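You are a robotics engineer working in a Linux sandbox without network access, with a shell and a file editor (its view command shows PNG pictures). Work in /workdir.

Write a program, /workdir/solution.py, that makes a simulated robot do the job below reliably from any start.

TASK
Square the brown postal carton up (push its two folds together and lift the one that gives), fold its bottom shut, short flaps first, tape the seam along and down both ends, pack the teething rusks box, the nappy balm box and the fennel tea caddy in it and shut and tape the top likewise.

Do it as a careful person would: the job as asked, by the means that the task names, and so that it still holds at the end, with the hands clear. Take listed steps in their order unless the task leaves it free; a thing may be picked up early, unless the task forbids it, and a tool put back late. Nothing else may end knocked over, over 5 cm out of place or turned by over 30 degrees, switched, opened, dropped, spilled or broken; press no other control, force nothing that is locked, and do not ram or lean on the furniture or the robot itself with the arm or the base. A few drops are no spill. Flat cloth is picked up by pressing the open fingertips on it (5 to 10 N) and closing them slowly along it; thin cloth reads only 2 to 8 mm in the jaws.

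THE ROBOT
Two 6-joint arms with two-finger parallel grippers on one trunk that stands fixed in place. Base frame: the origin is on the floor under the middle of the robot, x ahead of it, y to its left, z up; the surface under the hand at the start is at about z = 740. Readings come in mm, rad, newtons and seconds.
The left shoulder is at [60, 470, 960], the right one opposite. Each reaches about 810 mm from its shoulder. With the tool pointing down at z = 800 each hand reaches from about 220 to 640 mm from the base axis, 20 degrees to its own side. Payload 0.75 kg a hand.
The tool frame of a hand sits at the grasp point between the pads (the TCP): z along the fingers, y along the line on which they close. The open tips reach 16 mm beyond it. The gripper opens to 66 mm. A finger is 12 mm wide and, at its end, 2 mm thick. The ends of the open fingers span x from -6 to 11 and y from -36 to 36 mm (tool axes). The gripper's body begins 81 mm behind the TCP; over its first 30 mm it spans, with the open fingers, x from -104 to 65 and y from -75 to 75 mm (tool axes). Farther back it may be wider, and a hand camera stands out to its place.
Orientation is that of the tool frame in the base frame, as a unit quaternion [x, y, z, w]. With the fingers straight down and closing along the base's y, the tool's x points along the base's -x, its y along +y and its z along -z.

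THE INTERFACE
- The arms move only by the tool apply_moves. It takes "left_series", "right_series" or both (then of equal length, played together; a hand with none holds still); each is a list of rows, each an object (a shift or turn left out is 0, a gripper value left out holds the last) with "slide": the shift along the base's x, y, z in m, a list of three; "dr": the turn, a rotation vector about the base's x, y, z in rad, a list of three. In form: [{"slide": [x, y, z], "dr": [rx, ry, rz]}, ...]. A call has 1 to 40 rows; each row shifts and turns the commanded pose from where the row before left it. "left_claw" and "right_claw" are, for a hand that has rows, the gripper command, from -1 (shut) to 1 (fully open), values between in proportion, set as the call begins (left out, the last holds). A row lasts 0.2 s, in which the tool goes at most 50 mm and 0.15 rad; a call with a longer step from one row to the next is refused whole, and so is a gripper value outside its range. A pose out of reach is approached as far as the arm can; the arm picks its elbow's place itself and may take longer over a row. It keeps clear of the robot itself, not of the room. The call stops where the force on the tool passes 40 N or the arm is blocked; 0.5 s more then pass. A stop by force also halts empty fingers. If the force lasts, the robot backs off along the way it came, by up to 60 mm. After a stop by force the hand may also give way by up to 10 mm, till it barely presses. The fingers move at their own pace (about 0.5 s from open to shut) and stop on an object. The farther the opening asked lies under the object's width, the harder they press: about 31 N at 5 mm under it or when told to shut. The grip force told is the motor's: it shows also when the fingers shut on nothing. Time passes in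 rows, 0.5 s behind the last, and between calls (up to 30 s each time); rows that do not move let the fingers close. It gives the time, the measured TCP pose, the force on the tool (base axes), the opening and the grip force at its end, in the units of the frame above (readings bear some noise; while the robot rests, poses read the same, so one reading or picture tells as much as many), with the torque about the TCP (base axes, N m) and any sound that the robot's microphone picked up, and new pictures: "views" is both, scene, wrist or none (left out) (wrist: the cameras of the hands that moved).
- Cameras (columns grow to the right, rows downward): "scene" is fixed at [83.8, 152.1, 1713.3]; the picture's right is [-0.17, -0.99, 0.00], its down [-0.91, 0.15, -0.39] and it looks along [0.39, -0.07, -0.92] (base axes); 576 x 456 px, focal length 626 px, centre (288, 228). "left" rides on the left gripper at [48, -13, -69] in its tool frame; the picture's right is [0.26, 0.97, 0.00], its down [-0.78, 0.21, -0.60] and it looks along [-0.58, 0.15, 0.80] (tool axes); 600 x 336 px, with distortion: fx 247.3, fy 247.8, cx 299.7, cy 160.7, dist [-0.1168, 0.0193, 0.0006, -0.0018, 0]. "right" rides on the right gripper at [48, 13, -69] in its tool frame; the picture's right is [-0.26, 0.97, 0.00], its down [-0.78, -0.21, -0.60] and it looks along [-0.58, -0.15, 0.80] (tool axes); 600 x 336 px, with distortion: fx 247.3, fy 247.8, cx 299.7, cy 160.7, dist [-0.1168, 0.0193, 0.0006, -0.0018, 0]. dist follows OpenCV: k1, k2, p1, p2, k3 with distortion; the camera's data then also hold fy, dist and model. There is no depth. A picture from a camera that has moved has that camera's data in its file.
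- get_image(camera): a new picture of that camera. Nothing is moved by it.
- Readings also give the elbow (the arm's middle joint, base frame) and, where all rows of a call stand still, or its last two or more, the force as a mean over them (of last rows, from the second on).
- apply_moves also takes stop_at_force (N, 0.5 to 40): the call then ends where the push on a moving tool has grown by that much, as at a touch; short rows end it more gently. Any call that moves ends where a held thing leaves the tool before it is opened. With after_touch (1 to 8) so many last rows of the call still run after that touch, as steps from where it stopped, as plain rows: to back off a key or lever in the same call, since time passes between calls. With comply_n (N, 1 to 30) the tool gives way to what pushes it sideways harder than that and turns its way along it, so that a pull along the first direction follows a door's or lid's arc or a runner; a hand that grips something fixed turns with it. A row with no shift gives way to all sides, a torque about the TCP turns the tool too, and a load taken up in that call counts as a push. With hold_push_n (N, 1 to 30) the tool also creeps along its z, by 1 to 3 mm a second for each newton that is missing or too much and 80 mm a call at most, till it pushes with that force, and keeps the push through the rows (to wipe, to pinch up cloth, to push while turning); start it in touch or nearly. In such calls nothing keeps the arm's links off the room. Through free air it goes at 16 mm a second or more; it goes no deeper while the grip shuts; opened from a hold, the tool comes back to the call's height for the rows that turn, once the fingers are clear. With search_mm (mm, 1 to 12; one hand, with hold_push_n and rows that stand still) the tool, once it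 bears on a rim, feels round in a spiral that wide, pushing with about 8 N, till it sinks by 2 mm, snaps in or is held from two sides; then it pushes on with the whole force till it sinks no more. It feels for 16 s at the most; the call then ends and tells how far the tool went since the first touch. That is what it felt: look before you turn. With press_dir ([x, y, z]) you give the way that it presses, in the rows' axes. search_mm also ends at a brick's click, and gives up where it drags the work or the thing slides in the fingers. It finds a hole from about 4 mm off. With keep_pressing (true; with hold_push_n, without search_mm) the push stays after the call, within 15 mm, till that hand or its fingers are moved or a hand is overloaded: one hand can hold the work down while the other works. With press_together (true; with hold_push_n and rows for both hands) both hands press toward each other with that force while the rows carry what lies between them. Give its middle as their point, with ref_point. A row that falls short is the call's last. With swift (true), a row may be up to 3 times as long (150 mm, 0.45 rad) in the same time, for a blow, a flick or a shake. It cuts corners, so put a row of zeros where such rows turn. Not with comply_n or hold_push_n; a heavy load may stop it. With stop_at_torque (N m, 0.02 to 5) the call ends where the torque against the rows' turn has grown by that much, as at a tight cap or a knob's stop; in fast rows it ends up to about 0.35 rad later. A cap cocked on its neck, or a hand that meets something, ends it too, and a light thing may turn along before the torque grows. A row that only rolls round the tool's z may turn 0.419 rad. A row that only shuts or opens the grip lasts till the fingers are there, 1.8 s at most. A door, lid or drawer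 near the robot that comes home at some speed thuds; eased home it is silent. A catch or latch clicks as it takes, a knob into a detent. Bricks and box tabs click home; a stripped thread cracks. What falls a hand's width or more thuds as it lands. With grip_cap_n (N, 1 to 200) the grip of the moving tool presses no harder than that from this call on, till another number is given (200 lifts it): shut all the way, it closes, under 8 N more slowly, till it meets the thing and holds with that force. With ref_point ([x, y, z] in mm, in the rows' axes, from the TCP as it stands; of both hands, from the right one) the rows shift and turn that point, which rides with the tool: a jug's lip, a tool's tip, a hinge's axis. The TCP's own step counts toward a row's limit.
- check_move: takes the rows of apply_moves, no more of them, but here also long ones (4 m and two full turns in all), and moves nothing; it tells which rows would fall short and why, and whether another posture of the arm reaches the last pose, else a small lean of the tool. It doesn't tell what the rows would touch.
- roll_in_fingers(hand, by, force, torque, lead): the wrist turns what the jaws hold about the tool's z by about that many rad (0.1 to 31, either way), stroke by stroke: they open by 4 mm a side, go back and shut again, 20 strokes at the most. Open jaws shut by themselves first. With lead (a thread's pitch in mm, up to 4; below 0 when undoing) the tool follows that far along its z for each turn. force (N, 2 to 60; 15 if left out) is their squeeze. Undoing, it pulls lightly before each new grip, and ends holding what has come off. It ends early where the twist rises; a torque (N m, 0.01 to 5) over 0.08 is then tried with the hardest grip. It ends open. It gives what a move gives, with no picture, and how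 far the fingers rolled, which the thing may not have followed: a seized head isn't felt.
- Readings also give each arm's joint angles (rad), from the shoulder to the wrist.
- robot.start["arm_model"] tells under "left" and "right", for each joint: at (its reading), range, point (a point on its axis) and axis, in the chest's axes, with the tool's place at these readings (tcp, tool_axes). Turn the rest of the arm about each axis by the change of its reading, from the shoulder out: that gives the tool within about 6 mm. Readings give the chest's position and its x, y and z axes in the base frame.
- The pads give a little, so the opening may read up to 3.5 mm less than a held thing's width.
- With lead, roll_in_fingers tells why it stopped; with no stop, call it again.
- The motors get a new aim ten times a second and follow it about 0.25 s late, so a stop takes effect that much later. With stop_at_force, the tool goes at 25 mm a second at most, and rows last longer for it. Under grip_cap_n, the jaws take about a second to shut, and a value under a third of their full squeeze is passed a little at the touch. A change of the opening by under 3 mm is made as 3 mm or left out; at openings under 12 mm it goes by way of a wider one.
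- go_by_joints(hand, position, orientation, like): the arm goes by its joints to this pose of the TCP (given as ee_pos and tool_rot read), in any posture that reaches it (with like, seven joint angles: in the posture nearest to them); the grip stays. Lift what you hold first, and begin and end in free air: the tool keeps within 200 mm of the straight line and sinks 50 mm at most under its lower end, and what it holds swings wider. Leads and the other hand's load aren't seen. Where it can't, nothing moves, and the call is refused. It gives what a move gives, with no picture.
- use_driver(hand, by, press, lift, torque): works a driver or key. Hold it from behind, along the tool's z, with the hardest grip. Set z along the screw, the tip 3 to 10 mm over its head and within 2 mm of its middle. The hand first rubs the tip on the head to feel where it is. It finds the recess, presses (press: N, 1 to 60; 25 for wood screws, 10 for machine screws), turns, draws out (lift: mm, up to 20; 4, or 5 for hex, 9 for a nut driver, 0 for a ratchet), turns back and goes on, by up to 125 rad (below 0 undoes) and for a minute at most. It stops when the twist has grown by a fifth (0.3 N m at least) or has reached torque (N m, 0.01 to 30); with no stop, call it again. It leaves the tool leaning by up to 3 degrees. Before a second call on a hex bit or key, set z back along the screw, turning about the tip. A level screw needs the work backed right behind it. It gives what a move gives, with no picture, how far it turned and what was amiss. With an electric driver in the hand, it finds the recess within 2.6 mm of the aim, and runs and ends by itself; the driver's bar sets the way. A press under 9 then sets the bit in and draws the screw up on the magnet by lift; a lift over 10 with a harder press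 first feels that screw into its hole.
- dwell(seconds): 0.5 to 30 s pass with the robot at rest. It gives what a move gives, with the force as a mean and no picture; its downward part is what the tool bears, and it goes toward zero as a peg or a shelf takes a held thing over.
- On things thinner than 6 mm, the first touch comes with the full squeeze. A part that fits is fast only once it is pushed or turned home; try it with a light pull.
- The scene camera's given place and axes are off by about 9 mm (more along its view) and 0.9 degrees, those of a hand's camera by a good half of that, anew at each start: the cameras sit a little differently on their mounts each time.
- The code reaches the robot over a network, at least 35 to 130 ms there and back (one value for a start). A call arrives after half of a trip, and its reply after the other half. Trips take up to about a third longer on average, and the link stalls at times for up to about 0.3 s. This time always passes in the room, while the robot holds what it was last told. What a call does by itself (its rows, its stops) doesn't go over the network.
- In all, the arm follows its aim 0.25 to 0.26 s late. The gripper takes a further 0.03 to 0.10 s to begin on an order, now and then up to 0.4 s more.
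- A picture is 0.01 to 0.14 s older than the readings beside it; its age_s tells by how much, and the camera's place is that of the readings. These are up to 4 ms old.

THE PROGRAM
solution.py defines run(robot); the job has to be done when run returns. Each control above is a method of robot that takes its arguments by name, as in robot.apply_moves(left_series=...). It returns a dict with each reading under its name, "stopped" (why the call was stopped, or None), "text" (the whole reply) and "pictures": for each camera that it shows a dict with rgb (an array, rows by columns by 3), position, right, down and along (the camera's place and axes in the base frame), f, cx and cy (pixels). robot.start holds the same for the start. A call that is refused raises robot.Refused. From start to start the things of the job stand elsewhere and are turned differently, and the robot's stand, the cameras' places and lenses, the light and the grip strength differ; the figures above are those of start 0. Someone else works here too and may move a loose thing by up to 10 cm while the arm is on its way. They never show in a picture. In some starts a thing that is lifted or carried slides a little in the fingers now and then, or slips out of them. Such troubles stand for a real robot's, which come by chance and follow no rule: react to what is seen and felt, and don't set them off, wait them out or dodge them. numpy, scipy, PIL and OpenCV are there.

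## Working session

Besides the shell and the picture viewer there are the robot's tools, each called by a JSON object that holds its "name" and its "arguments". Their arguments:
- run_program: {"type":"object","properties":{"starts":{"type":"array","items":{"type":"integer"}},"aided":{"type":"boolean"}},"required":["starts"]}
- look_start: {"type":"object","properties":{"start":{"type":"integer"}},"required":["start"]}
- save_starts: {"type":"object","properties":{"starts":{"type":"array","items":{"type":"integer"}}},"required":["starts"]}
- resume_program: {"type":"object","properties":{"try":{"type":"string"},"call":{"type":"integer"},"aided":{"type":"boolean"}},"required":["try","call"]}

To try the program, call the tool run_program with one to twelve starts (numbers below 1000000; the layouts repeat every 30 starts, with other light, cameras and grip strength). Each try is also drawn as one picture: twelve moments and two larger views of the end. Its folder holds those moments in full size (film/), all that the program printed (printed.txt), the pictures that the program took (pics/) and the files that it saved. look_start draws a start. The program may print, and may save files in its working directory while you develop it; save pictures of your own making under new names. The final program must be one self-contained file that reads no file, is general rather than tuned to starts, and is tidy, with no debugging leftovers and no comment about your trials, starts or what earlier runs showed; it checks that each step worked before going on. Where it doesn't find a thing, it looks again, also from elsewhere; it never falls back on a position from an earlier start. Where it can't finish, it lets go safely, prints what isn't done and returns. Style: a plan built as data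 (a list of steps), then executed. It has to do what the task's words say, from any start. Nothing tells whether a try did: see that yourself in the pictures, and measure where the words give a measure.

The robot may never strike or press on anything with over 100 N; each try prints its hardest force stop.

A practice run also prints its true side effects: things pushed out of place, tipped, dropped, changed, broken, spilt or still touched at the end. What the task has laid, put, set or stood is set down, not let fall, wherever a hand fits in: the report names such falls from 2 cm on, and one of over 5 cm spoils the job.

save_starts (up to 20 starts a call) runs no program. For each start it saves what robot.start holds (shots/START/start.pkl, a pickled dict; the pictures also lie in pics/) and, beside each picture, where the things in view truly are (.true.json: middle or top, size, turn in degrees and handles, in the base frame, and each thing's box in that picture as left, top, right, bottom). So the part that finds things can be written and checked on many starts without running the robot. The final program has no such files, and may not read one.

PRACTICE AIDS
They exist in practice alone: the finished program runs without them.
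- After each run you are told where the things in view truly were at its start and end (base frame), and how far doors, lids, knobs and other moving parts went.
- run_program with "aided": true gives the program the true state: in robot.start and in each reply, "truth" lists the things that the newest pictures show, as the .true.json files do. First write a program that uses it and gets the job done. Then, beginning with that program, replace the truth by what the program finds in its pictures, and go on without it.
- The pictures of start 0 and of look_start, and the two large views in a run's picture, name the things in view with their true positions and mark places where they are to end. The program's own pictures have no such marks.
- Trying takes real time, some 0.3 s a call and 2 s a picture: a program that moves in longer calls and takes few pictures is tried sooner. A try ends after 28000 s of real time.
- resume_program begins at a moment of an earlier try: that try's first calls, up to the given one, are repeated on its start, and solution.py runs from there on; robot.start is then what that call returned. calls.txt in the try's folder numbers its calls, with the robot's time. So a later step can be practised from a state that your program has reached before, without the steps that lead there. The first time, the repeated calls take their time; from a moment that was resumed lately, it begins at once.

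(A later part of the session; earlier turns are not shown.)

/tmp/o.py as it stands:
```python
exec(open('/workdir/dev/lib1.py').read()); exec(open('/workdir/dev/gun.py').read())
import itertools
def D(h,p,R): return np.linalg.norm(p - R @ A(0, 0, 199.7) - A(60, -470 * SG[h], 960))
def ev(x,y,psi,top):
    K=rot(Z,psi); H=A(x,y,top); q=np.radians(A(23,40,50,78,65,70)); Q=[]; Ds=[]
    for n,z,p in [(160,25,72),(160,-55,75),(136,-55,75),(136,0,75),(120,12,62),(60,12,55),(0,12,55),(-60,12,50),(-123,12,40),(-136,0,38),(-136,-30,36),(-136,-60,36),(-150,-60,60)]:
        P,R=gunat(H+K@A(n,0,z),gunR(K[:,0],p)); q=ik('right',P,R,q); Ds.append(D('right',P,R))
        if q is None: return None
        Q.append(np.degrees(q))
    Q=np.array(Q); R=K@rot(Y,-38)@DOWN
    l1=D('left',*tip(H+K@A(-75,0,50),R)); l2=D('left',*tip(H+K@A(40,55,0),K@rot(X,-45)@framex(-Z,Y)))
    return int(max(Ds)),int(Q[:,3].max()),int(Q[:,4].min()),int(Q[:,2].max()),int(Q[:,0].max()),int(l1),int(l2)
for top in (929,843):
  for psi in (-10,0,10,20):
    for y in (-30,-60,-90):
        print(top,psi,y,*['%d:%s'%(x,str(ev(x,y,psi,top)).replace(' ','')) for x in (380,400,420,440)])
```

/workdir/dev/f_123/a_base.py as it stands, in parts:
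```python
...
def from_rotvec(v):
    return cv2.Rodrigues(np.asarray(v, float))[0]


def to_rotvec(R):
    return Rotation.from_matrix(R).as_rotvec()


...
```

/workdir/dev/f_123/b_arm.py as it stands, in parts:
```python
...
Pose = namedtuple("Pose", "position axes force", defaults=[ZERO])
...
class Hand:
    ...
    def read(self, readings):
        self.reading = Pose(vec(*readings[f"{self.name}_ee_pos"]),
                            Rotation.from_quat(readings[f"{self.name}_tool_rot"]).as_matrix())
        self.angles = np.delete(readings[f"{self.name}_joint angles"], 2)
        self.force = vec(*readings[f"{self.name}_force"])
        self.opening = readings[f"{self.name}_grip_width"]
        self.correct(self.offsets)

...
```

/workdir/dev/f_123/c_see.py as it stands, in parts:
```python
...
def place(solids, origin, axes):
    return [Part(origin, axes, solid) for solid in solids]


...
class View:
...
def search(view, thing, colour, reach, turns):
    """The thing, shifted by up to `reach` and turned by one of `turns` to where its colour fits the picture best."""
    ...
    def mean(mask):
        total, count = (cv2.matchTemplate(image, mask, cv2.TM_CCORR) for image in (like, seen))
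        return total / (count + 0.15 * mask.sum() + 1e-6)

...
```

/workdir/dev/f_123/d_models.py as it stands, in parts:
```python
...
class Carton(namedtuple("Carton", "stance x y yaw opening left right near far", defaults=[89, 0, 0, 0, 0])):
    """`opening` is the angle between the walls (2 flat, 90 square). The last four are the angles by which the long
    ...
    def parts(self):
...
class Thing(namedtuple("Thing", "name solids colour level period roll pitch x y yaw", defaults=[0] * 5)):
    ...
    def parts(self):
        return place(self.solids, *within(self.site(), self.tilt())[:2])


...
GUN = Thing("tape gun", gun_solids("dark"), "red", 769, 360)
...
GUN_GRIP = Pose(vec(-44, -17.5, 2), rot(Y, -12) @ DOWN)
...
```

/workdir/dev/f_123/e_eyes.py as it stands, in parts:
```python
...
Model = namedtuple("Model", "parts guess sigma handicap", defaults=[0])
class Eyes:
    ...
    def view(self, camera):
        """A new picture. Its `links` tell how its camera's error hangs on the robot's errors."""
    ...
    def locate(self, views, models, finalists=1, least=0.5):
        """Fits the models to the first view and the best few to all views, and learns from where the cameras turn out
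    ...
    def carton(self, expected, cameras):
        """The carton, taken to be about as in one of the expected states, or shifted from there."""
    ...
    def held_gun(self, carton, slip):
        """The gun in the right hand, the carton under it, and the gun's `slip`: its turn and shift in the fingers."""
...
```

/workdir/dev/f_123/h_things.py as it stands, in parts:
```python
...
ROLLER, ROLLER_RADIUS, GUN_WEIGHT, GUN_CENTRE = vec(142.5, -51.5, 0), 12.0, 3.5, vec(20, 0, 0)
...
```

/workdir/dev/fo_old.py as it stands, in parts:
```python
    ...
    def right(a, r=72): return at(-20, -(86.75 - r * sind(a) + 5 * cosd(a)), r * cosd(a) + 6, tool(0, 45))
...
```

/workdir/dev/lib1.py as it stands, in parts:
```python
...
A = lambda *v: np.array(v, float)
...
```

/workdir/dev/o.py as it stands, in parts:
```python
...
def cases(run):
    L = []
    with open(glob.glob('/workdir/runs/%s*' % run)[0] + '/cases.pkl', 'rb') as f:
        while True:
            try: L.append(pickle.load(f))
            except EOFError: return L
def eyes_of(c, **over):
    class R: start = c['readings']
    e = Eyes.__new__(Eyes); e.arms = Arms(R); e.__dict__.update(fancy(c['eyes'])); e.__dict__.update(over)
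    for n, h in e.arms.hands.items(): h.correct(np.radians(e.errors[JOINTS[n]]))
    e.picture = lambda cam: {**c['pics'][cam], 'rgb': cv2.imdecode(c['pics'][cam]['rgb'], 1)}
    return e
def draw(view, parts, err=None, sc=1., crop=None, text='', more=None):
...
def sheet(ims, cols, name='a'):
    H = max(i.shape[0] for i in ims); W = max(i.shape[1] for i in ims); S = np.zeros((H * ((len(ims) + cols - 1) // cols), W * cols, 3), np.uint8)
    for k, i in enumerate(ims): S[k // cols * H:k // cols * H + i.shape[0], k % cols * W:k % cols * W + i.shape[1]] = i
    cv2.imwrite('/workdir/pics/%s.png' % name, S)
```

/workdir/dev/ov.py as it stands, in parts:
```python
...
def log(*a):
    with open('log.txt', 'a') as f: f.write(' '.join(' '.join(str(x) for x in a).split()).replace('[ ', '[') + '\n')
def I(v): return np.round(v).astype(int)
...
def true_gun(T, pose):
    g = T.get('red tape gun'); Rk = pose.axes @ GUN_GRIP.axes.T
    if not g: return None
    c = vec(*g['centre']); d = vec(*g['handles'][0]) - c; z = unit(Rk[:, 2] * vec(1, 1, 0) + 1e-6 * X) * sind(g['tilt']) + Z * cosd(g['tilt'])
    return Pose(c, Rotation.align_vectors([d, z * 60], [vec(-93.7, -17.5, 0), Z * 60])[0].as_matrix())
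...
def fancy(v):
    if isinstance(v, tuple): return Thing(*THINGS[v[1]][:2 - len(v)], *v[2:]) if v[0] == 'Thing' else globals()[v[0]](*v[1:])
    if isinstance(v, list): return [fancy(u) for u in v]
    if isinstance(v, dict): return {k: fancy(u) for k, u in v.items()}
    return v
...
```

```bash
cd /workdir; cat dev/ov.py | cut -c1-260
```

```text
# ================================================================ DEV OVERLAY
import pickle, os, time, traceback
np.set_printoptions(precision=1, suppress=True, linewidth=200)
def log(*a):
    with open('log.txt', 'a') as f: f.write(' '.join(' '.join(str(x) for x in a).split()).replace('[ ', '[') + '\n')
def I(v): return np.round(v).astype(int)
class Rec:
    def __init__(s, robot):
        s.r = robot; s.start = s.last = robot.start; s.Refused = robot.Refused; s.n = CFG.get('call', 0); s.T = {}; s.pics = {}
    def __getattr__(s, name):
        def call(**kw):
            r = getattr(s.r, name)(**kw); s.n += 1
            if name == 'get_image':
                s.pics.update(r['pictures']); s.T.update({t['name'].replace('brown postal carton', 'c'): t for t in r.get('truth', [])})
            else:
                s.last = r; s.T = {}; s.pics = {}
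                if r['stopped']: log(s.n, 'STOP', r['stopped'][:90])
                if r.get('heard') and 'rip' not in r['heard']: log(s.n, 'HEARD', r['heard'])
            return r
        return call
def true_carton(T, like):
    P, Q, D, E = [], [], [], []; th = np.nan; fl = np.full(8, np.nan)
    for k, sg in (('c left wall', 0), ('c right wall', 0), ('c back wall', 1)):
        if k in T: th = 180 - T[k]['now'] if sg else T[k]['now']
    if np.isnan(th): th = 2 if like.opening < 6 else 88
    d = vec(cosd(th), 0, sind(th)); mid = dict(front=-86.75 * d, back=86.75 * d, left=-121.75 * X, right=121.75 * X); ax = dict(front=-X, back=X, left=d, right=-d)
    if th < 12 and 'c' in T: return Carton('lying', *T['c']['centre'][:2], T['c']['yaw'], th)
    for k, t in T.items():
        w = k.split()
        if k == 'c': P.append(mid['front']); Q.append(t['centre'])
        elif w[0] == 'c' and w[-1] == 'wall': P.append(mid[w[1]]); Q.append(t['centre'])
        elif w[0] == 'c' and w[-1] == 'flap':
            e = 1 if w[2] == 'top' else -1; fl[list(mid).index(w[1]) + 2 + 2 * e] = t['now']
            P.append(mid[w[1]] + e * Y * (47 if w[1] in ('left', 'right') else 50.5)); Q.append(t['pivot']); D.append(-e * ax[w[1]] * 60); E.append(vec(*t['axis']) * 60)
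    if len(P) < 2 or not D: return None
    P, Q = np.array(P), np.array(Q); R = Rotation.align_vectors(np.r_[Q - Q.mean(0), E], np.r_[P - P.mean(0), D])[0].as_matrix(); G = Q.mean(0) - R @ P.mean(0)
    k = np.argmax(np.abs(R[2]))
    if k == 2:
        if 'c' in T: return Carton('lying', *T['c']['centre'][:2], T['c']['yaw'], th)
        return Carton('lying', *(G - 86.75 * R @ d)[:2], heading(R[:, 0]), th)
    if k == 0: st = 'on end'; up = R[:, 1]; n = R[:, 0] * np.sign(R[2, 0]); yaw = heading(-up)
    else:
        st = 'upright' if R[2, 1] > 0 else 'inverted'; up = R[:, 1] * np.sign(R[2, 1]); n = R[:, 0] * np.sign(R[:, 0] @ rot(Z, like.yaw)[:, 0]); yaw = heading(n)
    f = fl[4:] if up @ R[:, 1] > 0 else fl[:4]
    return Carton(st, G[0], G[1], yaw, th if up @ R[:, 1] > 0 else 180 - th, *(f[:2] if np.cross(n, up) @ R[:, 2] > 0 else f[1::-1]), *(f[2:] if n @ R[:, 0] > 0 else f[:1:-1]))
def true_thing(T, thing):
    if isinstance(thing, list): thing = thing[0]
    t = [t for k, t in T.items() if thing.name in k]
    if not t: return None
    t = t[0]; yaw = thing.yaw + (wrap(t['yaw'] - thing.yaw, thing.period) if thing.period else 0)
    if thing.name == 'tape gun':
        tilt = t.get('tilt', 0); d = vec(*t['handles'][0]) - t['centre']
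        thing = GUN_RESTS[0 if tilt < 40 else 1 if tilt > 140 else 2]
    return thing._replace(x=t['centre'][0], y=t['centre'][1], yaw=yaw)
def true_gun(T, pose):
    g = T.get('red tape gun'); Rk = pose.axes @ GUN_GRIP.axes.T
    if not g: return None
    c = vec(*g['centre']); d = vec(*g['handles'][0]) - c; z = unit(Rk[:, 2] * vec(1, 1, 0) + 1e-6 * X) * sind(g['tilt']) + Z * cosd(g['tilt'])
    return Pose(c, Rotation.align_vectors([d, z * 60], [vec(-93.7, -17.5, 0), Z * 60])[0].as_matrix())
THINGS = {t.name: t for t in (RUSKS, BALM, CADDY, GUN)}
def plain(v):
    if isinstance(v, Thing): return ('Thing', v.name, *v[2:])
    if isinstance(v, (Carton, Pose, Load)): return (type(v).__name__, *v)
    if isinstance(v, (list, tuple)): return [plain(u) for u in v]
    if isinstance(v, dict): return {k: plain(u) for k, u in v.items()}
    return v
def fancy(v):
    if isinstance(v, tuple): return Thing(*THINGS[v[1]][:2 - len(v)], *v[2:]) if v[0] == 'Thing' else globals()[v[0]](*v[1:])
    if isinstance(v, list): return [fancy(u) for u in v]
    if isinstance(v, dict): return {k: fancy(u) for k, u in v.items()}
    return v
def eye_state(e): return plain({k: v for k, v in e.__dict__.items() if k not in ('robot', 'arms', 'finger_views')})
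def dump(e, kind, args, state):
    r = e.robot
    if not CFG.get('dump', 1): return
    pics = {c: {**p, 'rgb': cv2.imencode('.png', p['rgb'])[1]} for c, p in r.pics.items()}
    with open('cases.pkl', 'ab') as f: pickle.dump(dict(kind=kind, n=r.n, step=CFG.get('now'), args=plain(args), eyes=state, pics=pics, T=r.T, readings={k: v for k, v in r.last.items() if k not in ('pictures', 'text', 'truth', 'arm_model')}), f)
def fmt(c): return '%s %s' % (c.stance, I(np.nan_to_num(vec(*c[1:]), nan=999))) if c else 'None'
_carton, _thing, _held = Eyes.carton, Eyes.thing, getattr(Eyes, 'held_gun', None)
def e_carton(e, expected, cameras):
    st = eye_state(e); t0 = time.process_time(); err = None
    try: c = _carton(e, expected, cameras)
    except Trouble as x: c, err = None, x
    t = true_carton(e.robot.T, c or expected[0]); dump(e, 'carton', (expected, list(cameras)), st)
    log(e.robot.n, 'carton', len(cameras) + 1, fmt(t or c), *(('err', np.nan_to_num(vec(*c[1:4]) - vec(*t[1:4])), I(np.nan_to_num(vec(*c[4:]) - vec(*t[4:])))) if c and t else ('' if c else 'UNSEEN',)), '%.1fs' % (time.process_time() - t0))
    if 'c' in CFG['truth'] and t: return Carton(t.stance, *np.where(np.isnan(t[1:]), expected[0][1:], t[1:]))
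    if err: raise err
    return c
def e_thing(e, camera, thing, reach, *a, **kw):
    st = eye_state(e); c = _thing(e, camera, thing, reach, *a, **kw); t = true_thing(e.robot.T, thing); dump(e, 'thing', (camera, thing, reach), st)
    g = e.robot.T.get('red tape gun') if len(thing) > 1 else None
    log(e.robot.n, thing[0].name[:8], I((t or c)[-3:]) if t or c else '', *(('err', vec(*c[-3:]) - vec(*t[-3:])) if c and t else ('' if c else 'UNSEEN',)), *(('roll', t and t.roll, c and c.roll, g and (g.get('tilt'), g['centre'][2], g['handles'][0][2])) if len
    return t if 't' in CFG['truth'] else c
def e_held(e, *args):
    st = eye_state(e)
    try: r = _held(e, *args)
    finally: dump(e, 'held', args, st)
    t = true_gun(e.robot.T, e.arms.right.pose); CFG['gun'] = (r[0], t)
    return (t, *r[1:]) if 'g' in CFG['truth'] and t else r
Eyes.carton, Eyes.thing, Eyes.held_gun = e_carton, e_thing, e_held
_col = Eyes.colour_at
def e_col(e, camera, colour, *groups):
    st = eye_state(e); r = _col(e, camera, colour, *groups); dump(e, 'colour', (camera, colour, groups), st)
    if len(r) == 1: log(e.robot.n, 'COLOUR', colour, 'median %.2f' % np.nanmedian(r[0]), (r[0] < .7).sum(), 'of', np.isfinite(r[0]).sum())
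    else: log(e.robot.n, 'COLOUR tape', I(np.nan_to_num(100 * (np.minimum(r[1], r[2]) - np.fmin(r[0], r[3])), nan=999)))
    return r
Eyes.colour_at = e_col
_span = Squaring.span
def s_span(s):
    v = _span(s); log(s.arms.robot.n, 'span %.1f' % v); return v
Squaring.span = s_span
_tgo = Taping.go
def t_go(s, *W, **kw):
    r = _tgo(s, *W, **kw); c, t = CFG['gun']; R = s.arms.robot; site = s.site(); loc = lambda g: site.axes.T @ (g.position + g.axes @ ROLLER - site.position); w = W[-1]
    tc = true_carton(R.T, s.job.carton); pit = lambda g: np.degrees(np.arctan2(-g.axes[2, 0], g.axes[:, 0] @ site.axes[:, 0])); est = loc(c)
    if tc and t: site = moved(tc.site(), 5.25 * Z)
    log(R.n, 'T', I(w[:3]), w[3] if len(w) > 3 else '', '>', *((I(loc(t)), 'p%.0f' % pit(t), 'e', I(est - loc(t))) if t else (I(est), 'p%.0f' % pit(c))), 'M%.1f' % R.last['right_ft_torque'][1], 'w%.0f' % s.arms.right.opening, 'D%d' % np.linalg.norm(forward('ri
    return r
Taping.go = t_go
LIM = vec([-3.05, 3.05], [-1.81, 1.22], [0.035, 3.1], [-3.05, 3.05], [-1.83, 2.19], [-3.05, 3.05])
_aims = Hand.aims
def h_aims(h, poses):
    q = h.joints
    for p in [h.goal] + poses:
        q1 = inverse(h.name, p, q)
        if (q1 < LIM[:, 0]).any() or (q1 > LIM[:, 1]).any() or np.abs(q1 - q).max() > .6 or q1[2] < .3: log('!! joints', h.name, I(p.position), I(np.degrees(q)), I(np.degrees(q1))); break
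        q = q1
    return _aims(h, poses)
Hand.aims = h_aims
_go = Arms.go
def a_go(a, *args, **kw):
    if CFG.get('boom') and a.robot.n >= CFG['boom']: CFG['boom'] = None; CFG['boomed'] = 8; raise Trouble('injected')
    _go(a, *args, **kw)
    if CFG.get('snap') and (CFG.get('boomed', 0) > 0 or 1 < CFG['snap'] <= a.robot.n):
        CFG['boomed'] = CFG.get('boomed', 0) - 1; a.robot.get_image(camera='scene'); log(a.robot.n, 'snap', fmt(true_carton(a.robot.T, Carton('lying', 0, 0, 0))), I(a.left.tip), I(a.right.tip))
    with open('moves.txt', 'a') as f:
        for n, h in a.hands.items():
            if n in kw: f.write(' '.join(('%d %s %s e%s %.1f F%s w%.1f' % (a.robot.n, n[0], I(h.tip), h.pose.position - h.goal.position, np.degrees(np.linalg.norm(to_rotvec(h.pose.axes @ h.goal.axes.T))), I(h.force), h.opening)).split()).replace('[ ', '[') + '
Arms.go = a_go
_job = Job.__init__
def j_init(job, robot):
    if 'state' not in CFG: return _job(job, robot)
    S = pickle.loads(CFG['state'])
    if 'left_ee_pos' not in robot.start: robot.start = robot.last = {**robot.start, **S['readings']}
    _job(job, robot)
    job.__dict__.update(fancy(S['job'])); job.eyes.__dict__.update(fancy(S['eyes']))
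    for n, h in job.arms.hands.items(): h.__dict__.update(fancy(S[n]))
Job.__init__ = j_init
def logged(i, step):
    def action(job, *a):
        r = job.arms.robot; CFG['now'] = step.action.__name__
        S = dict(job=plain({k: v for k, v in job.__dict__.items() if k not in ('arms', 'eyes', 'put_back', 'carried', 'mishaps')}), eyes=eye_state(job.eyes), readings={k: v for k, v in r.last.items() if k not in ('pictures', 'text', 'truth', 'arm_model')}, **{
        with open('steps.pkl', 'ab') as f: pickle.dump((r.n, i, pickle.dumps(S)), f)
        log('=====', i, step.action.__name__, 'call', r.n, 't%d' % r.last['time_s'])
        if i > CFG.get('until', 99): raise SystemError('until')
        F = CFG.setdefault('faults', next((k[1] for k in CFG.get('fault', []) if np.linalg.norm(np.r_[r.start['left_ee_pos'], r.start['right_ee_pos']] - k[0]) < 3), CFG.get('everywhere', {})))
        CFG['boom'] = r.n + F.pop(i) if i in F else None
        try: return step.action(job, *a)
        except Trouble as x:
            log('TROUBLE', x); CFG['boom'] = None
            if CFG.get('halt'): raise SystemError('halt')
            raise
    return step._replace(action=action)
def drop_test(job):
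    arms = job.arms; rng = np.random.default_rng(CFG['seed']); CFG['seed'] += 1
    take_gun(job); pose = arms.right.goal; g = within(pose, inverted(GUN_GRIP))
    arms.go(speed=20, right=Pose(pose.position + rng.uniform(-20, 40) * Z, rot(g.axes[:, 2], -rng.uniform(0, 14)) @ pose.axes))
    arms.right.load, job.carried = Load(), None
    arms.grip(right=rng.choice([27, 30, 40, 66])); arms.wait(2); log('DROPPED')
    arms.fly(right=moved(arms.right.goal, 80 * Z))
if CFG.get('drops'):
    PLAN[CFG['first']:] = [Step('drop', drop_test), Step('tidy', tidy_gun)] * CFG['drops']; ATTEMPTS = 2
PLAN[:] = [logged(i, s) if i >= CFG.get('first', 0) else s._replace(action=lambda *a: None, place=None) for i, s in enumerate(PLAN)]
_check = check
def check(condition, complaint):
    j = CFG.get('job')
    if j:
        with open('checks.txt', 'a') as f: f.write('%s|%s|%d|%s\n' % (CFG.get('now'), complaint, bool(condition), ' '.join('%.1f' % v for v in [np.linalg.norm(h.miss()) for h in j.arms.hands.values()] + [h.opening for h in j.arms.hands.values()] + list(j.carto
    _check(condition, complaint)
_job2 = Job.__init__
def j_init2(job, robot): _job2(job, robot); CFG['job'] = job
Job.__init__ = j_init2
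_run = run
def run(robot):
    try: _run(Rec(robot)); log('===== END')
    except Exception as x: log('FAILED', repr(x), [(f.name, f.lineno) for f in traceback.extract_tb(x.__traceback__)[-4:]])
```

```bash
cd /workdir; cat > /tmp/t1.py <<'E'
exec(open('/workdir/dev/o.py').read())
L=[c for c in cases('123_start183') if c['kind']=='held']
ims=[]
for C in L[:6]:
    e=eyes_of(C); a=fancy(C['args'])
    r=e.held_gun(*a)
    t=true_gun(C['T'], e.arms.right.pose)
    print(C['n'], np.round(a[1],1), np.round(r[2],1), np.round(np.degrees(to_rotvec(t.axes.T@r[0].axes)),1), C['T'].get('red tape gun'))
    for cam in ('right','scene'):
        v=e.view(cam)
        ims.append(draw(v, place(GUN.solids,*r[0][:2])+r[1].parts(), crop=None if cam=='right' else (400,336), sc=1 if cam=='right' else 1.5, text=C['n'], more=place(GUN.solids,*t[:2])))
sheet(ims[:8],2)
E
python3 /tmp/t1.py
```

```text
168 [0. 0. 0. 0. 0. 0.] [-0.1  0.  -2.  -2.5  0.4  0.9] [1.3 3.4 0.4] {'name': 'red tape gun', 'centre': [524.0, -143.0, 1130.0], 'size': [307.0, 125.0, 58.0], 'yaw': 7.0, 'tilt': 88, 'foot_top_z': [966.0, 1294.0], 'handles': [[460.0, -151.0, 1200.0]]}
172 [-0.1  0.1 -2.  -2.6  0.4  0.9] [-0.3  0.5 -2.  -2.6  0.6  1.3] [0.9 3.4 0.7] {'name': 'red tape gun', 'centre': [507.0, -26.0, 1112.0], 'size': [307.0, 125.0, 58.0], 'yaw': 5.0, 'tilt': 88, 'foot_top_z': [949.0, 1276.0], 'handles': [[442.0, -33.0, 1182.0]]}
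176 [-0.3  0.5 -2.  -2.6  0.6  1.3] [ -0.3   0.4 -13.9  -1.4   0.6   1.8] [  0.7   3.6 -11.5] {'name': 'red tape gun', 'centre': [515.0, -29.0, 1028.0], 'size': [307.0, 125.0, 58.0], 'yaw': 3.0, 'tilt': 87, 'foot_top_z': [863.0, 1192.0], 'handles': [[452.0, -34.0, 1099.0]]}
180 [ -0.3   0.4 -13.9  -1.4   0.6   1.8] [-0.5  1.  -2.2 -1.4  0.6  1.8] [1.1 4.1 0.5] {'name': 'red tape gun', 'centre': [521.0, -25.0, 1035.0], 'size': [307.0, 125.0, 58.0], 'yaw': 4.0, 'tilt': 87, 'foot_top_z': [874.0, 1197.0], 'handles': [[452.0, -31.0, 1100.0]]}
184 [-0.5  0.9 -2.1 -1.7  0.6  1.9] [  1.4  -2.3   1.1   1.    0.3 -23.2] [ 1.8  1.  -0.3] {'name': 'red tape gun', 'centre': [533.0, -22.0, 1034.0], 'size': [307.0, 125.0, 58.0], 'yaw': -4.0, 'tilt': 87, 'foot_top_z': [869.0, 1200.0], 'handles': [[493.0, -23.0, 1120.0]]}
188 [  1.4  -2.3   1.    0.9   0.3 -23.1] [  2.   -2.5   3.9   0.8   0.2 -23. ] [ 2.7  0.9 -0.4] {'name': 'red tape gun', 'centre': [535.0, -32.0, 1035.0], 'size': [307.0, 125.0, 58.0], 'yaw': -1.0, 'tilt': 87, 'foot_top_z': [870.0, 1200.0], 'handles': [[496.0, -35.0, 1121.0]]}
```

View /workdir/pics/a.png

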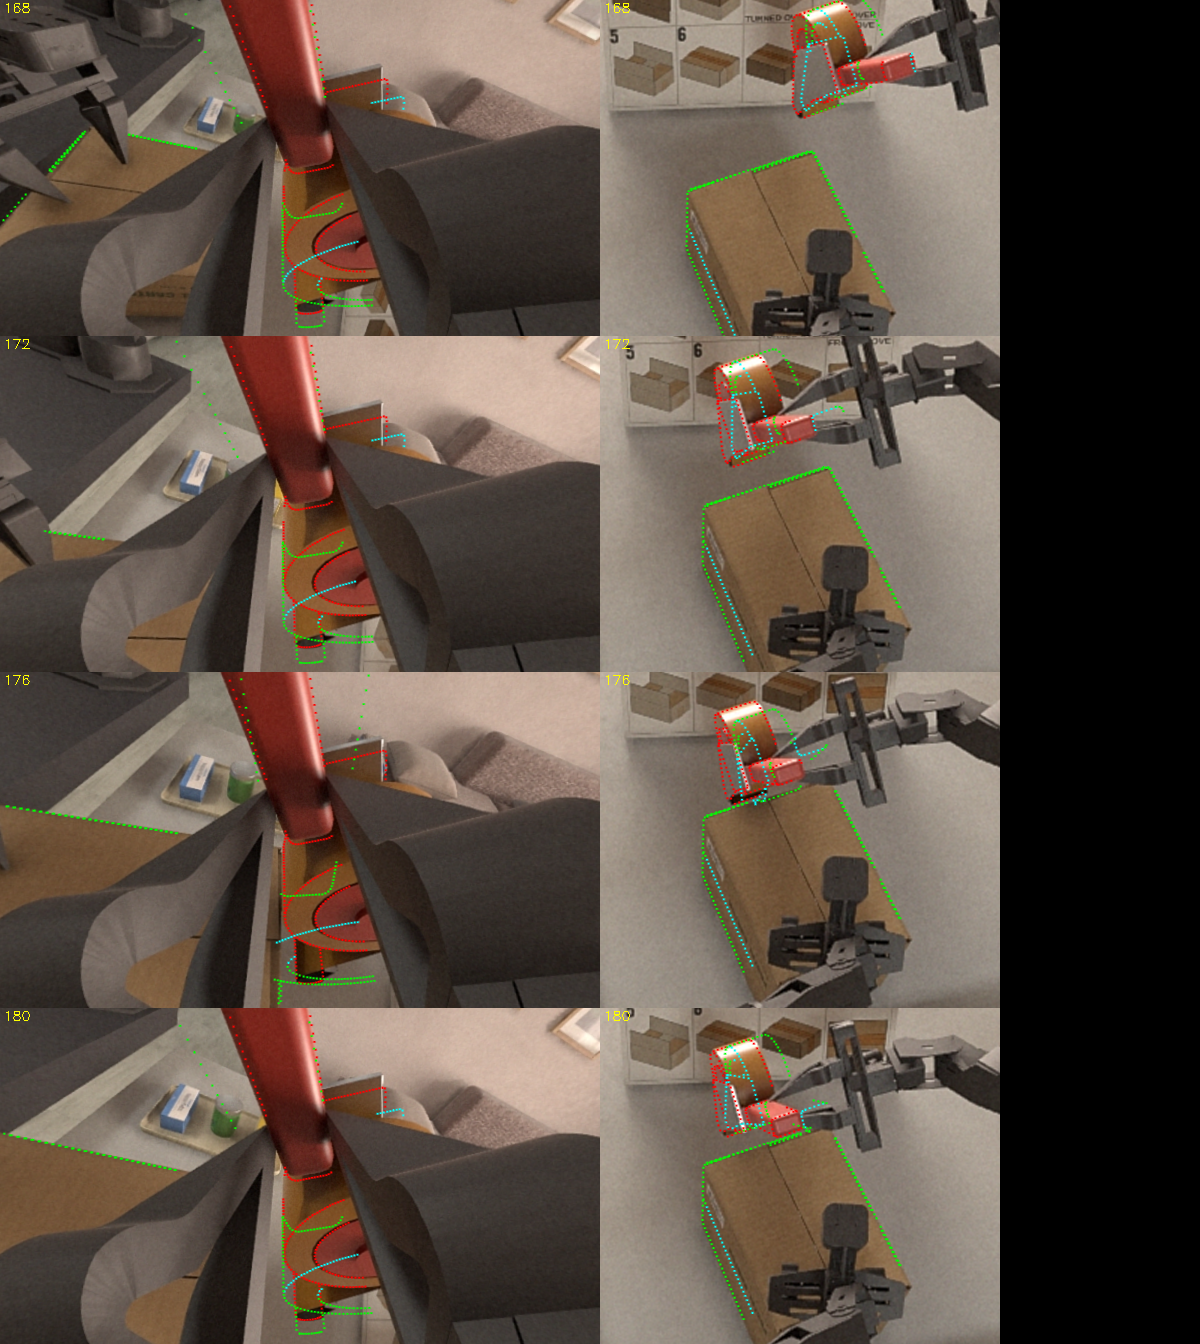

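```bash
cd /workdir; ls runs/*/cases.pkl | sed 's/_start.*//' | sort | uniq -c | tail -20; df -h . | tail -1; cat > /tmp/t2.py <<'E'
exec(open('/workdir/dev/o.py').read())
import glob
for d in sorted(glob.glob('/workdir/runs/1*/cases.pkl')):
    run=d.split('/')[-2]
    L=[c for c in cases(run) if c['kind']=='held']
    if not L: continue
    out=[]
    for C in L:
        e=eyes_of(C); h=e.arms.right.pose
        t=true_gun(C['T'], h)
        if not t: continue
        g=t.axes.T@(h.position-t.position)
        out.append((C['n'], *(GUN_GRIP.position-g), fancy(C['args'])[1][5]))
    o=np.array(out)
    if len(o) and (np.abs(o[:,3]).max()>9 or np.abs(o[:,4]).max()>6): print(run, len(o), 'true z', I(o[::3,3]), 'est', I(o[::3,4]))
E
time python3 /tmp/t2.py
```

```text
     12 runs/096
      8 runs/102
      1 runs/104
     10 runs/105
      6 runs/107
     12 runs/108
      1 runs/110
      1 runs/111
      1 runs/112
      1 runs/113
      1 runs/114
      1 runs/115
      1 runs/116
      1 runs/117
      1 runs/118
      1 runs/119
      1 runs/120
      1 runs/121
      6 runs/122
     12 runs/123
/dev/vda        252G   24G   58G  29% /
102_start44 64 true z [-10  -8  -8  -8  -7  -7  -6  -3  -3  -2  -6  -8  -8  -8  -7  -7  -6  -6  -5  -4  -3  -5] est [ 0 -1  1  1  2  1  0  0  1  1  1  0  0  0  0  1  0  1  1  2  2  2]
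105_start134 52 true z [ -9  -9 -10  -9  -9  -8  -7  -7  -8  -7  -7  -6  -6  -6  -6  -4  -4  -6] est [ 0 -2 -2  0 -1 -1  0  0  0  0  1  0  2  2  1  2  1  2]
105_start135 26 true z [2 3 3 3 4 4 5 5 7] est [0 4 4 6 5 5 5 5 5]
105_start139 53 true z [  0   1   1   1   1   1   1   1   2 -16 -16 -17 -16 -16 -16 -15 -15 -16] est [  0   3   2   3   2   3   3   2   2   0 -14 -14 -13 -13 -14 -13 -14 -13]
105_start146 51 true z [-9 -9 -8 -7 -7 -5 -3 -3 -6 -8 -9 -7 -6 -5 -4 -2 -1] est [0 1 2 2 2 2 2 1 1 0 0 3 2 3 2 3 2]
122_start164 54 true z [-11  -9 -10  -9  -8  -8  -8  -5  -6  -9  -9  -9  -8  -8  -7  -6  -5  -3] est [ 0 -1  0  0  0 -1 -1 -1 -1  0  0  0  1  1  1  1  0  1]
123_start169 53 true z [ -1  -1  -2  -1  -1   0  -2  -1  -2 -10 -11  -9 -10 -10 -10 -10  -9 -10] est [ 0  1  1  2  2  2  2  2  2 -8 -8 -7 -7 -6 -6 -6 -7 -7]
123_start176 52 true z [-11  -9 -10  -8  -7  -6  -4  -4  -4  -9  -9  -8  -8  -7  -6  -5  -5  -6] est [ 0 -1 -1 -1 -1 -1  0 -1 -2 -2 -1 -2 -1 -2 -1 -1 -2 -2]
123_start183 29 true z [-22 -24 -23 -24 -25 -22 -22 -22 -22 -20] est [  0   2 -23 -24 -24 -21 -22 -22 -22 -21]
123_start186 54 true z [-19 -19 -20 -18 -18 -17 -15 -16 -16  -5  -5  -5  -3  -2  -2   0   0   1] est [  0 -15 -15 -16 -14 -14 -15 -16 -16   0   1   1   1   2   1   2   2   2]
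real	0m16.011s
user	0m9.434s
sys	0m3.282s
```

```bash
cd /workdir; grep -n "T \[-1[345]\|T \[-16\|T \[-100\|TROUBLE\|HEARD\|COLOUR tape\|===== \(9\|22\|24\)" runs/123_start184/log.txt | cut -c1-200
```

```text
32:===== 9 tape_seam call 147 t344
57:248 T [-143 8 28] > [-142 -3 6] p28 e [-5 2 7] M0.3 w22 D206
58:252 T [-142 -11 28] > [-138 -5 -19] p28 e [-3 2 10] M0.3 w22 D190
59:256 T [-135 -11 28] (6, 0) > [-135 -5 -30] p32 e [-2 0 8] M0.7 w24 D188 rip
60:260 T [-135 -24 28] (7.5, -1) > [-135 -6 -46] p33 e [2 2 6] M0.7 w24 D182
61:264 T [-135 -27 28] (9.0, -1) > [-136 -6 -52] p34 e [3 1 7] M0.9 w25 D181
62:268 T [-135 -25 28] (10.5, -1) > [-137 -5 -52] p35 e [4 1 7] M0.9 w26 D184 rip
63:272 T [-157 6 38] > [-200 4 -34] p53 e [4 0 9] M0.3 w26 D229
64:273 HEARD snap
65:276 T [-165 60 45] > [-204 4 27] p59 e [4 -1 7] M0.2 w26 D286 snap
66:280 T [-100 85 60] (0, 0) > [-135 -189 66] p70 e [1 -3 4] M0.1 w24 D345
71:291 COLOUR tape [50 48 47 48 47 48 48 48 47 49 48 46 46 48 47 47 48 47 47 47 47 48 48]
72:295 COLOUR tape [40 35 37 38 37 36]
116:===== 22 tape_seam call 463 t950
142:568 T [-143 8 28] > [-138 -3 6] p28 e [1 3 6] M0.3 w22 D152
143:572 T [-142 -11 28] > [-144 -1 -16] p28 e [2 2 5] M0.4 w22 D144
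144:576 T [-135 -11 28] (6, 0) > [-136 -4 -26] p32 e [2 0 8] M0.8 w24 D148
145:580 T [-135 -11 28] (7.5, 0) > [-136 -7 -27] p33 e [2 1 8] M0.8 w25 D149 rip
146:584 T [-135 -24 28] (9.0, -1) > [-136 -8 -42] p34 e [3 3 7] M0.9 w25 D151 rip
147:588 T [-135 -32 28] (10.5, -1) > [-137 -10 -56] p36 e [4 2 8] M1.0 w26 D152 snap, rip
148:TROUBLE the tape parted on the way
149:590 HEARD snap
159:===== 22 tape_seam call 638 t1274
186:746 T [-143 8 28] > [-141 0 4] p28 e [3 1 8] M0.3 w22 D152
187:750 T [-142 -11 28] > [-145 0 -17] p28 e [1 0 8] M0.3 w22 D144
188:754 T [-135 -11 28] (6, 0) > [-136 -4 -28] p32 e [4 0 7] M0.7 w24 D148 rip
189:758 T [-135 -24 28] (7.5, -1) > [-135 -5 -40] p32 e [3 0 7] M0.7 w24 D149
190:762 T [-135 -34 28] (9.0, -1) > [-135 -9 -56] p33 e [3 1 7] M0.9 w25 D150 snap, rip
191:TROUBLE the tape parted on the way
192:764 HEARD snap
202:===== 22 tape_seam call 812 t1591
228:916 T [-143 8 28] > [-146 1 4] p28 e [4 1 6] M0.3 w22 D150
229:920 T [-142 -11 28] > [-146 -1 -15] p28 e [4 1 7] M0.3 w22 D145
230:924 T [-135 -11 28] (6, 0) > [-136 -4 -21] p31 e [4 0 8] M0.7 w24 D148 rip
231:928 T [-135 -24 28] (7.5, -1) > [-136 -7 -40] p33 e [4 0 7] M0.8 w24 D149
232:932 T [-135 -34 28] (9.0, -1) > [-136 -6 -50] p33 e [4 1 6] M0.9 w25 D151 rip
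233:936 T [-157 6 38] > [-176 3 -12] p44 e [5 1 6] M0.3 w23 D173
234:937 HEARD snap
235:940 T [-165 60 45] > [-186 1 45] p51 e [5 1 5] M0.3 w23 D218 snap
236:944 T [-100 85 60] (0, 0) > [-124 -197 75] p66 e [1 0 1] M0.1 w23 D296
239:===== 24 check_tape call 953 t1816
241:955 COLOUR tape [44 42 43 43 43 44 43 43 42 44 42 41 41 41 42 41 41 39 41 41 40 39 45]
242:959 COLOUR tape [38 37 38 36 36 35]
```

```bash
cd /workdir; python3 - <<'E'
import glob,re,numpy as np
for d in sorted(glob.glob('runs/12[23]*/log.txt')+glob.glob('runs/10[5-8]*/log.txt')):
    L=open(d).read().split('\n'); out=[]
    for i,l in enumerate(L):
        m=re.match(r'\d+ T \[-157 6 38\]',l)
        if m:
            p=L[i-1] if ' T ' in L[i-1] else L[i-2]
            m2=re.search(r'> \[(.*?)\] p(\d+) e \[(.*?)\].*',p)
            if m2: out.append('%s p%s e %s %s'%(m2.group(1),m2.group(2),m2.group(3),re.search(r'\((.*?),',p).group(1)))
    print(d[5:18], ' | '.join(out))
E
```

```text
105_start121/ -135 -5 -48 p30 e 2 1 3 9.0 | -138 -6 -47 p34 e 4 -2 2 9.0
105_start133/ -136 -3 -50 p32 e 2 -3 4 9.0 | -135 -10 -50 p32 e 3 0 3 9.0
105_start134/ -135 -4 -47 p29 e 2 -1 3 9.0 | -136 -6 -45 p32 e 1 0 0 9.0
105_start135/ -135 -6 -51 p33 e 2 -1 4 9.0
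105_start136/ -135 -5 -52 p33 e 2 0 4 9.0 | -137 -6 -49 p33 e 4 2 2 9.0
105_start137/ -135 -5 -47 p30 e 2 -1 2 9.0 | -135 -8 -47 p32 e 2 1 1 9.0
105_start138/ -136 -2 -49 p32 e 4 -2 2 9.0 | -137 0 -46 p34 e 1 -8 0 9.0
105_start139/ -135 -5 -51 p31 e 2 1 6 9.0 | -136 -6 -46 p34 e 1 -1 3 7.5
105_start146/ -135 -6 -46 p30 e 1 -1 1 9.0 | -137 -6 -49 p32 e 3 -3 4 9.0
105_start147/ -136 -6 -51 p31 e 2 0 1 9.0
107_start139/ -136 -4 -52 p33 e 1 -1 4 9.0
107_start147/ -136 -4 -45 p30 e 2 0 2 9.0
107_start148/ -136 -3 -45 p30 e 2 -1 1 9.0
107_start149/ -135 -7 -48 p33 e 2 2 2 9.0
107_start150/ -136 -6 -47 p34 e 0 -1 3 9.0
107_start151/ -135 -4 -50 p31 e 2 -1 3 9.0
108_start152/ -136 -4 -49 p30 e 3 0 3 9.0 | -137 -7 -48 p32 e 3 1 2 9.0
108_start153/ -136 -4 -50 p32 e 2 -1 4 9.0 | -137 -6 -48 p33 e 1 -1 0 9.0
108_start154/ -136 -3 -52 p37 e 1 -1 6 10.5 | -137 -7 -46 p36 e 2 1 3 9.0
108_start155/ -136 -6 -49 p33 e 1 0 4 9.0 | -137 -8 -50 p35 e 3 2 2 9.0
108_start156/ -135 -4 -52 p33 e 0 -2 3 9.0 | -138 -8 -51 p35 e 2 -1 4 9.0
108_start157/ -136 -1 -49 p34 e 3 -2 3 10.5 | -136 -3 -44 p35 e 3 -2 2 9.0
108_start158/ -134 -4 -47 p30 e 0 0 2 9.0
108_start159/ -136 -3 -48 p31 e 3 -1 3 9.0 | -137 -8 -51 p32 e 6 2 5 9.0
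108_start160/ -137 -6 -51 p31 e 1 1 4 10.5 | -137 -7 -49 p32 e 5 1 5 9.0
108_start161/ -135 -2 -48 p32 e 0 -2 3 9.0 | -136 -5 -51 p34 e 1 -1 4 9.0
108_start162/ -137 -4 -46 p34 e 4 1 2 9.0 | -137 -10 -51 p35 e 5 2 3 9.0
108_start163/ -135 -5 -51 p34 e 3 0 4 9.0 | -136 -8 -46 p35 e 3 1 3 7.5
122_start135/ -136 -5 -51 p31 e 3 0 5 9.0 | -138 -6 -52 p35 e 5 0 5 9.0
122_start158/ -136 -4 -55 p33 e 2 0 4 9.0 | -136 -7 -46 p34 e 0 0 -1 9.0
122_start164/ -136 -4 -46 p34 e 2 0 4 9.0 | -137 -8 -53 p34 e 5 3 6 9.0
122_start165/ -137 -9 -49 p36 e 3 2 5 10.5 | -136 -8 -46 p36 e 0 1 2 9.0
122_start166/ -137 -5 -57 p36 e 4 1 10 12.0 | -136 -6 -52 p38 e 4 2 7 12.0
122_start167/ -137 -3 -49 p32 e 4 -2 3 9.0 | -137 -7 -46 p33 e 3 0 -1 9.0
123_start168/ -136 -3 -46 p30 e 3 -1 2 9.0 | -135 -8 -46 p31 e 2 1 0 9.0
123_start169/ -135 -2 -47 p31 e 3 -1 4 9.0 | -137 -7 -50 p33 e 4 0 3 9.0
123_start176/ -138 -4 -48 p34 e 0 -1 3 9.0 | -136 -7 -47 p36 e -2 0 1 9.0
123_start177/ -135 -3 -48 p32 e 2 -2 2 9.0 | -137 -7 -49 p34 e 2 -2 1 9.0
123_start180/ -135 -3 -43 p31 e 2 -1 -2 9.0 | -137 -4 -47 p35 e 4 0 2 9.0
123_start181/ -137 -3 -49 p33 e 1 -1 2 9.0 | -135 -4 -44 p32 e 4 -3 -1 9.0
123_start182/ -136 -1 -45 p30 e 2 -3 2 9.0 | -136 -6 -50 p32 e 3 1 4 9.0
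123_start183/ 
123_start184/ -137 -5 -52 p35 e 4 1 7 10.5 | -136 -6 -50 p33 e 4 1 6 9.0
123_start185/ -136 -3 -47 p31 e 4 -2 1 9.0 | -136 -7 -47 p33 e 4 0 1 9.0
123_start186/ -136 -3 -50 p35 e 2 -2 2 9.0 | -137 -3 -49 p35 e 3 -3 4 9.0
123_start187/ -134 -3 -49 p33 e 0 -1 3 9.0 | -138 -5 -50 p35 e 3 0 3 9.0
```

```bash
cd /workdir; cat > /tmp/t3.py <<'E'
exec(open('/workdir/dev/o.py').read())
import glob
def held(self, carton, slip, variant):
    hand = self.arms.right.pose
    def gun(x):
        axes = from_rotvec(np.radians(x[9:12])) @ hand.axes @ GUN_GRIP.axes.T @ from_rotvec(np.radians(x[3:6]))
        return Pose(hand.position + x[12:15] + axes @ (x[6:9] - GUN_GRIP.position), axes)
    def shut(x): return Carton(carton.stance, *x[:3], carton.opening, 89.5, 89.5, 92, 92)
    def parts(x): return place(GUN.solids, *gun(x)[:2]) + shut(x).parts()
    models = [Model(parts, np.r_[carton[1:4], slip + [0, 0, turn, 0, 0, 0]], [3, 3, 1, 1, 1, 4, 3, 0.7, 2]) for turn in range(-18, 19, 6)]
    if variant == 0:
        models.append(Model(parts, np.r_[carton[1:4], slip], [3, 3, 1, 2, 6, 6, 10, 1, 8], 4)); fin=1
    else:
        models += [Model(parts, np.r_[carton[1:4], slip - [0, 0, 0, 0, 0, slid]], [3, 3, 1, 2, 5, 6, 10, 1, 5], 4) for slid in (0, 10, 20)]
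        fin = (1, 3)[variant-1]
    found = self.locate([self.view(camera) for camera in ("right", "scene", "left")], models, fin)
    if not found: return None
    return gun(found[1]), shut(found[1]), found[1][3:9]
part=int(sys.argv[1]); rng=np.random.default_rng(0)
for k,d in enumerate(sorted(glob.glob('/workdir/runs/12[23]*/cases.pkl')+glob.glob('/workdir/runs/105_start139/cases.pkl')+glob.glob('/workdir/runs/108*/cases.pkl'))):
    if k%2!=part: continue
    run=d.split('/')[-2]
    for C in [c for c in cases(run) if c['kind']=='held']:
        a=fancy(C['args']); first=not np.any(a[1])
        if not (first or rng.random()<0.08 or (run.endswith('183') and C['n']<185)): continue
        row=[]
        for v in (0,1,2):
            e=eyes_of(C); t=true_gun(C['T'], e.arms.right.pose)
            if not t: break
            t0=time.process_time(); r=held(e,*a,v); 
            row += [*(r[0].position+r[0].axes@ROLLER-t.position-t.axes@ROLLER), r[2][5], time.process_time()-t0] if r else [99]*5
        if row: print(run,C['n'],int(first),*np.round(row,1),flush=True)
E
(OMP_NUM_THREADS=1 OPENBLAS_NUM_THREADS=1 timeout 560 python3 /tmp/t3.py 0 > /tmp/h0.txt &  OMP_NUM_THREADS=1 OPENBLAS_NUM_THREADS=1 timeout 560 python3 /tmp/t3.py 1 > /tmp/h1.txt; wait); cat /tmp/h0.txt /tmp/h1.txt | python3 -c "
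import sys,numpy as np
R=[l.split() for l in sys.stdin]; A=np.array([r[2:] for r in R],float)
for f in (1,0):
  for v in range(3):
    B=A[A[:,0]==f][:,1+5*v:6+5*v]; n=np.linalg.norm(B[:,:3],axis=1); print(f,v,len(B),'mean',B[:,:3].mean(0).round(1),'sd',B[:,:3].std(0).round(1),'med %.1f p95 %.1f max %.1f'%(np.median(n),np.percentile(n,95),n.max()),'t %.1f'%B[:,4].mean())
for r,a in zip(R,A):
  if max(np.linalg.norm(a[1+5*v:4+5*v]) for v in range(3))>9 or min(a[4::5])<-6 and a[0]: print(*r)
"
```

```text
1 0 45 mean [ 1.5 -2.4  1.8] sd [4.3 3.6 0.9] med 5.6 p95 10.6 max 11.5 t 2.2
1 1 45 mean [ 1.5 -2.4  1.8] sd [4.3 3.6 0.9] med 5.6 p95 10.6 max 11.5 t 2.6
1 2 45 mean [ 1.4 -2.4  1.8] sd [4.3 3.5 0.9] med 5.6 p95 10.6 max 11.5 t 3.8
0 0 79 mean [ 1.5 -1.7  2. ] sd [4.  3.4 1.6] med 6.0 p95 10.1 max 11.2 t 2.2
0 1 79 mean [ 1.5 -1.7  2. ] sd [4.  3.4 1.6] med 6.0 p95 10.1 max 11.2 t 2.6
0 2 79 mean [ 1.5 -1.7  2. ] sd [4.  3.4 1.6] med 6.0 p95 10.1 max 11.2 t 3.9
105_start139 474 1 7.1 0.3 2.0 -13.8 2.1 7.1 0.3 2.0 -13.8 2.5 7.1 0.3 2.0 -13.8 3.8
123_start169 477 1 7.8 -0.3 2.1 -7.7 2.1 7.9 -0.3 2.1 -7.8 2.6 7.9 -0.3 2.1 -7.8 3.8
108_start156 188 0 6.6 -6.4 -0.4 2.3 2.2 6.6 -6.4 -0.4 2.3 2.6 6.6 -6.4 -0.4 2.3 3.8
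108_start156 204 0 5.5 -7.0 1.5 3.7 2.2 5.5 -7.0 1.5 3.7 2.6 5.5 -7.0 1.5 3.7 3.9
108_start162 165 1 10.1 0.0 1.9 -0.8 2.3 10.1 0.0 1.9 -0.8 2.7 10.1 0.0 1.9 -0.8 4.1
108_start162 466 1 10.4 1.8 1.6 0.0 2.0 10.4 1.8 1.6 0.0 2.6 10.4 1.8 1.6 0.0 3.9
108_start162 506 0 9.9 -2.7 0.6 1.3 2.3 9.9 -2.7 0.6 1.3 2.8 9.9 -2.7 0.6 1.3 4.1
122_start135 195 0 -6.1 -5.5 5.8 5.1 2.3 -6.1 -5.5 5.8 5.1 2.7 -6.1 -5.5 5.8 5.1 3.9
122_start164 163 1 4.9 -8.0 4.0 -0.6 2.3 4.9 -8.0 4.0 -0.6 2.6 4.9 -8.0 4.0 -0.6 3.9
122_start164 183 0 5.5 -7.8 2.9 -0.2 2.3 5.5 -7.8 2.9 -0.2 2.7 5.5 -7.8 2.9 -0.2 4.0
122_start164 203 0 5.9 -8.7 2.0 -0.3 2.2 5.9 -8.7 2.0 -0.3 2.6 5.9 -8.7 2.0 -0.3 3.9
122_start164 471 1 5.1 -8.9 3.8 -0.1 2.3 5.2 -8.8 3.8 -0.1 2.6 5.2 -8.8 3.8 -0.1 3.8
122_start164 483 0 4.5 -8.8 2.8 -0.4 2.4 4.5 -8.8 2.8 -0.4 2.8 4.5 -8.8 2.8 -0.4 4.0
122_start164 487 0 4.7 -7.9 2.5 0.1 2.1 4.7 -7.9 2.5 0.1 2.6 4.7 -7.9 2.5 0.1 4.0
122_start166 162 1 2.5 -9.4 1.1 -1.8 2.2 2.5 -9.4 1.1 -1.8 2.6 -0.2 -8.7 2.7 0.2 3.7
122_start166 229 0 0.4 -9.7 5.5 -0.4 2.1 0.4 -9.7 5.5 -0.4 2.5 0.4 -9.7 5.5 -0.4 3.8
122_start166 546 1 -0.5 -9.4 2.3 1.6 2.2 -0.5 -9.4 2.3 1.6 2.5 -0.5 -9.4 2.3 1.6 3.7
123_start176 165 1 1.9 -10.8 3.4 -1.3 2.2 1.9 -10.8 3.4 -1.3 2.6 1.9 -10.8 3.4 -1.3 3.9
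```

```bash
cd /workdir; sed -i "s#for k,d in enumerate(.*#for k,d in enumerate(glob.glob('/workdir/runs/123_start18[36]/cases.pkl')):#; s/if not (first or.*/if not (C['n']<195): continue/" /tmp/t3.py; (OMP_NUM_THREADS=1 OPENBLAS_NUM_THREADS=1 timeout 560 python3 /tmp/t3.py 0 > /tmp/h0.txt &  OMP_NUM_THREADS=1 OPENBLAS_NUM_THREADS=1 timeout 560 python3 /tmp/t3.py 1 > /tmp/h1.txt; wait); cat /tmp/h0.txt /tmp/h1.txt
```

```text
123_start186 168 1 4.7 -2.6 1.9 -15.3 2.2 4.7 -2.6 1.9 -15.2 2.6 4.9 -3.1 1.8 -15.5 3.9
123_start186 172 0 3.6 -2.3 0.8 -15.5 2.2 3.6 -2.3 0.8 -15.5 2.6 3.6 -2.3 0.8 -15.5 3.6
123_start186 176 0 4.3 -2.3 1.6 -15.5 2.3 4.3 -2.3 1.6 -15.5 2.8 4.3 -2.3 1.6 -15.5 4.0
123_start186 180 0 5.7 -2.3 1.1 -15.6 2.4 5.7 -2.3 1.1 -15.6 2.8 5.7 -2.3 1.1 -15.6 4.1
123_start186 184 0 5.6 -2.4 0.3 -15.7 2.3 5.6 -2.4 0.3 -15.7 2.8 5.6 -2.4 0.3 -15.7 4.0
123_start186 188 0 3.7 -2.2 0.7 -15.4 2.1 3.7 -2.2 0.7 -15.4 2.4 3.7 -2.2 0.7 -15.4 3.9
123_start186 192 0 5.2 -2.4 0.7 -15.8 2.3 5.2 -2.4 0.7 -15.8 2.7 5.2 -2.4 0.7 -15.8 3.9
123_start183 168 1 1.3 -10.8 2.2 0.9 2.2 -0.9 0.9 3.3 -20.3 2.6 -0.9 0.9 3.3 -20.3 3.9
123_start183 172 0 2.3 -12.8 3.5 1.3 2.2 -0.3 -0.9 3.7 -21.8 2.6 -0.3 -0.9 3.7 -21.8 3.5
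123_start183 176 0 -35.2 -19.8 -8.6 1.8 2.2 -0.9 0.0 1.9 -22.4 2.8 -0.9 0.0 1.9 -22.4 4.1
123_start183 180 0 1.7 -11.4 2.1 1.9 2.3 0.0 -0.4 1.5 -22.4 2.8 0.0 -0.4 1.5 -22.4 4.0
123_start183 184 0 -2.4 3.6 -2.2 -23.1 2.3 -2.4 3.4 0.3 -22.7 2.7 -2.4 3.4 0.3 -22.7 3.9
123_start183 188 0 -2.1 4.2 -2.3 -23.0 2.1 -2.1 4.2 -2.3 -23.0 2.4 -1.9 4.1 -2.2 -23.1 3.9
123_start183 192 0 -1.9 4.2 -2.9 -23.2 2.3 -1.9 4.2 -2.9 -23.2 2.7 -1.9 4.2 -2.9 -23.2 4.0
```

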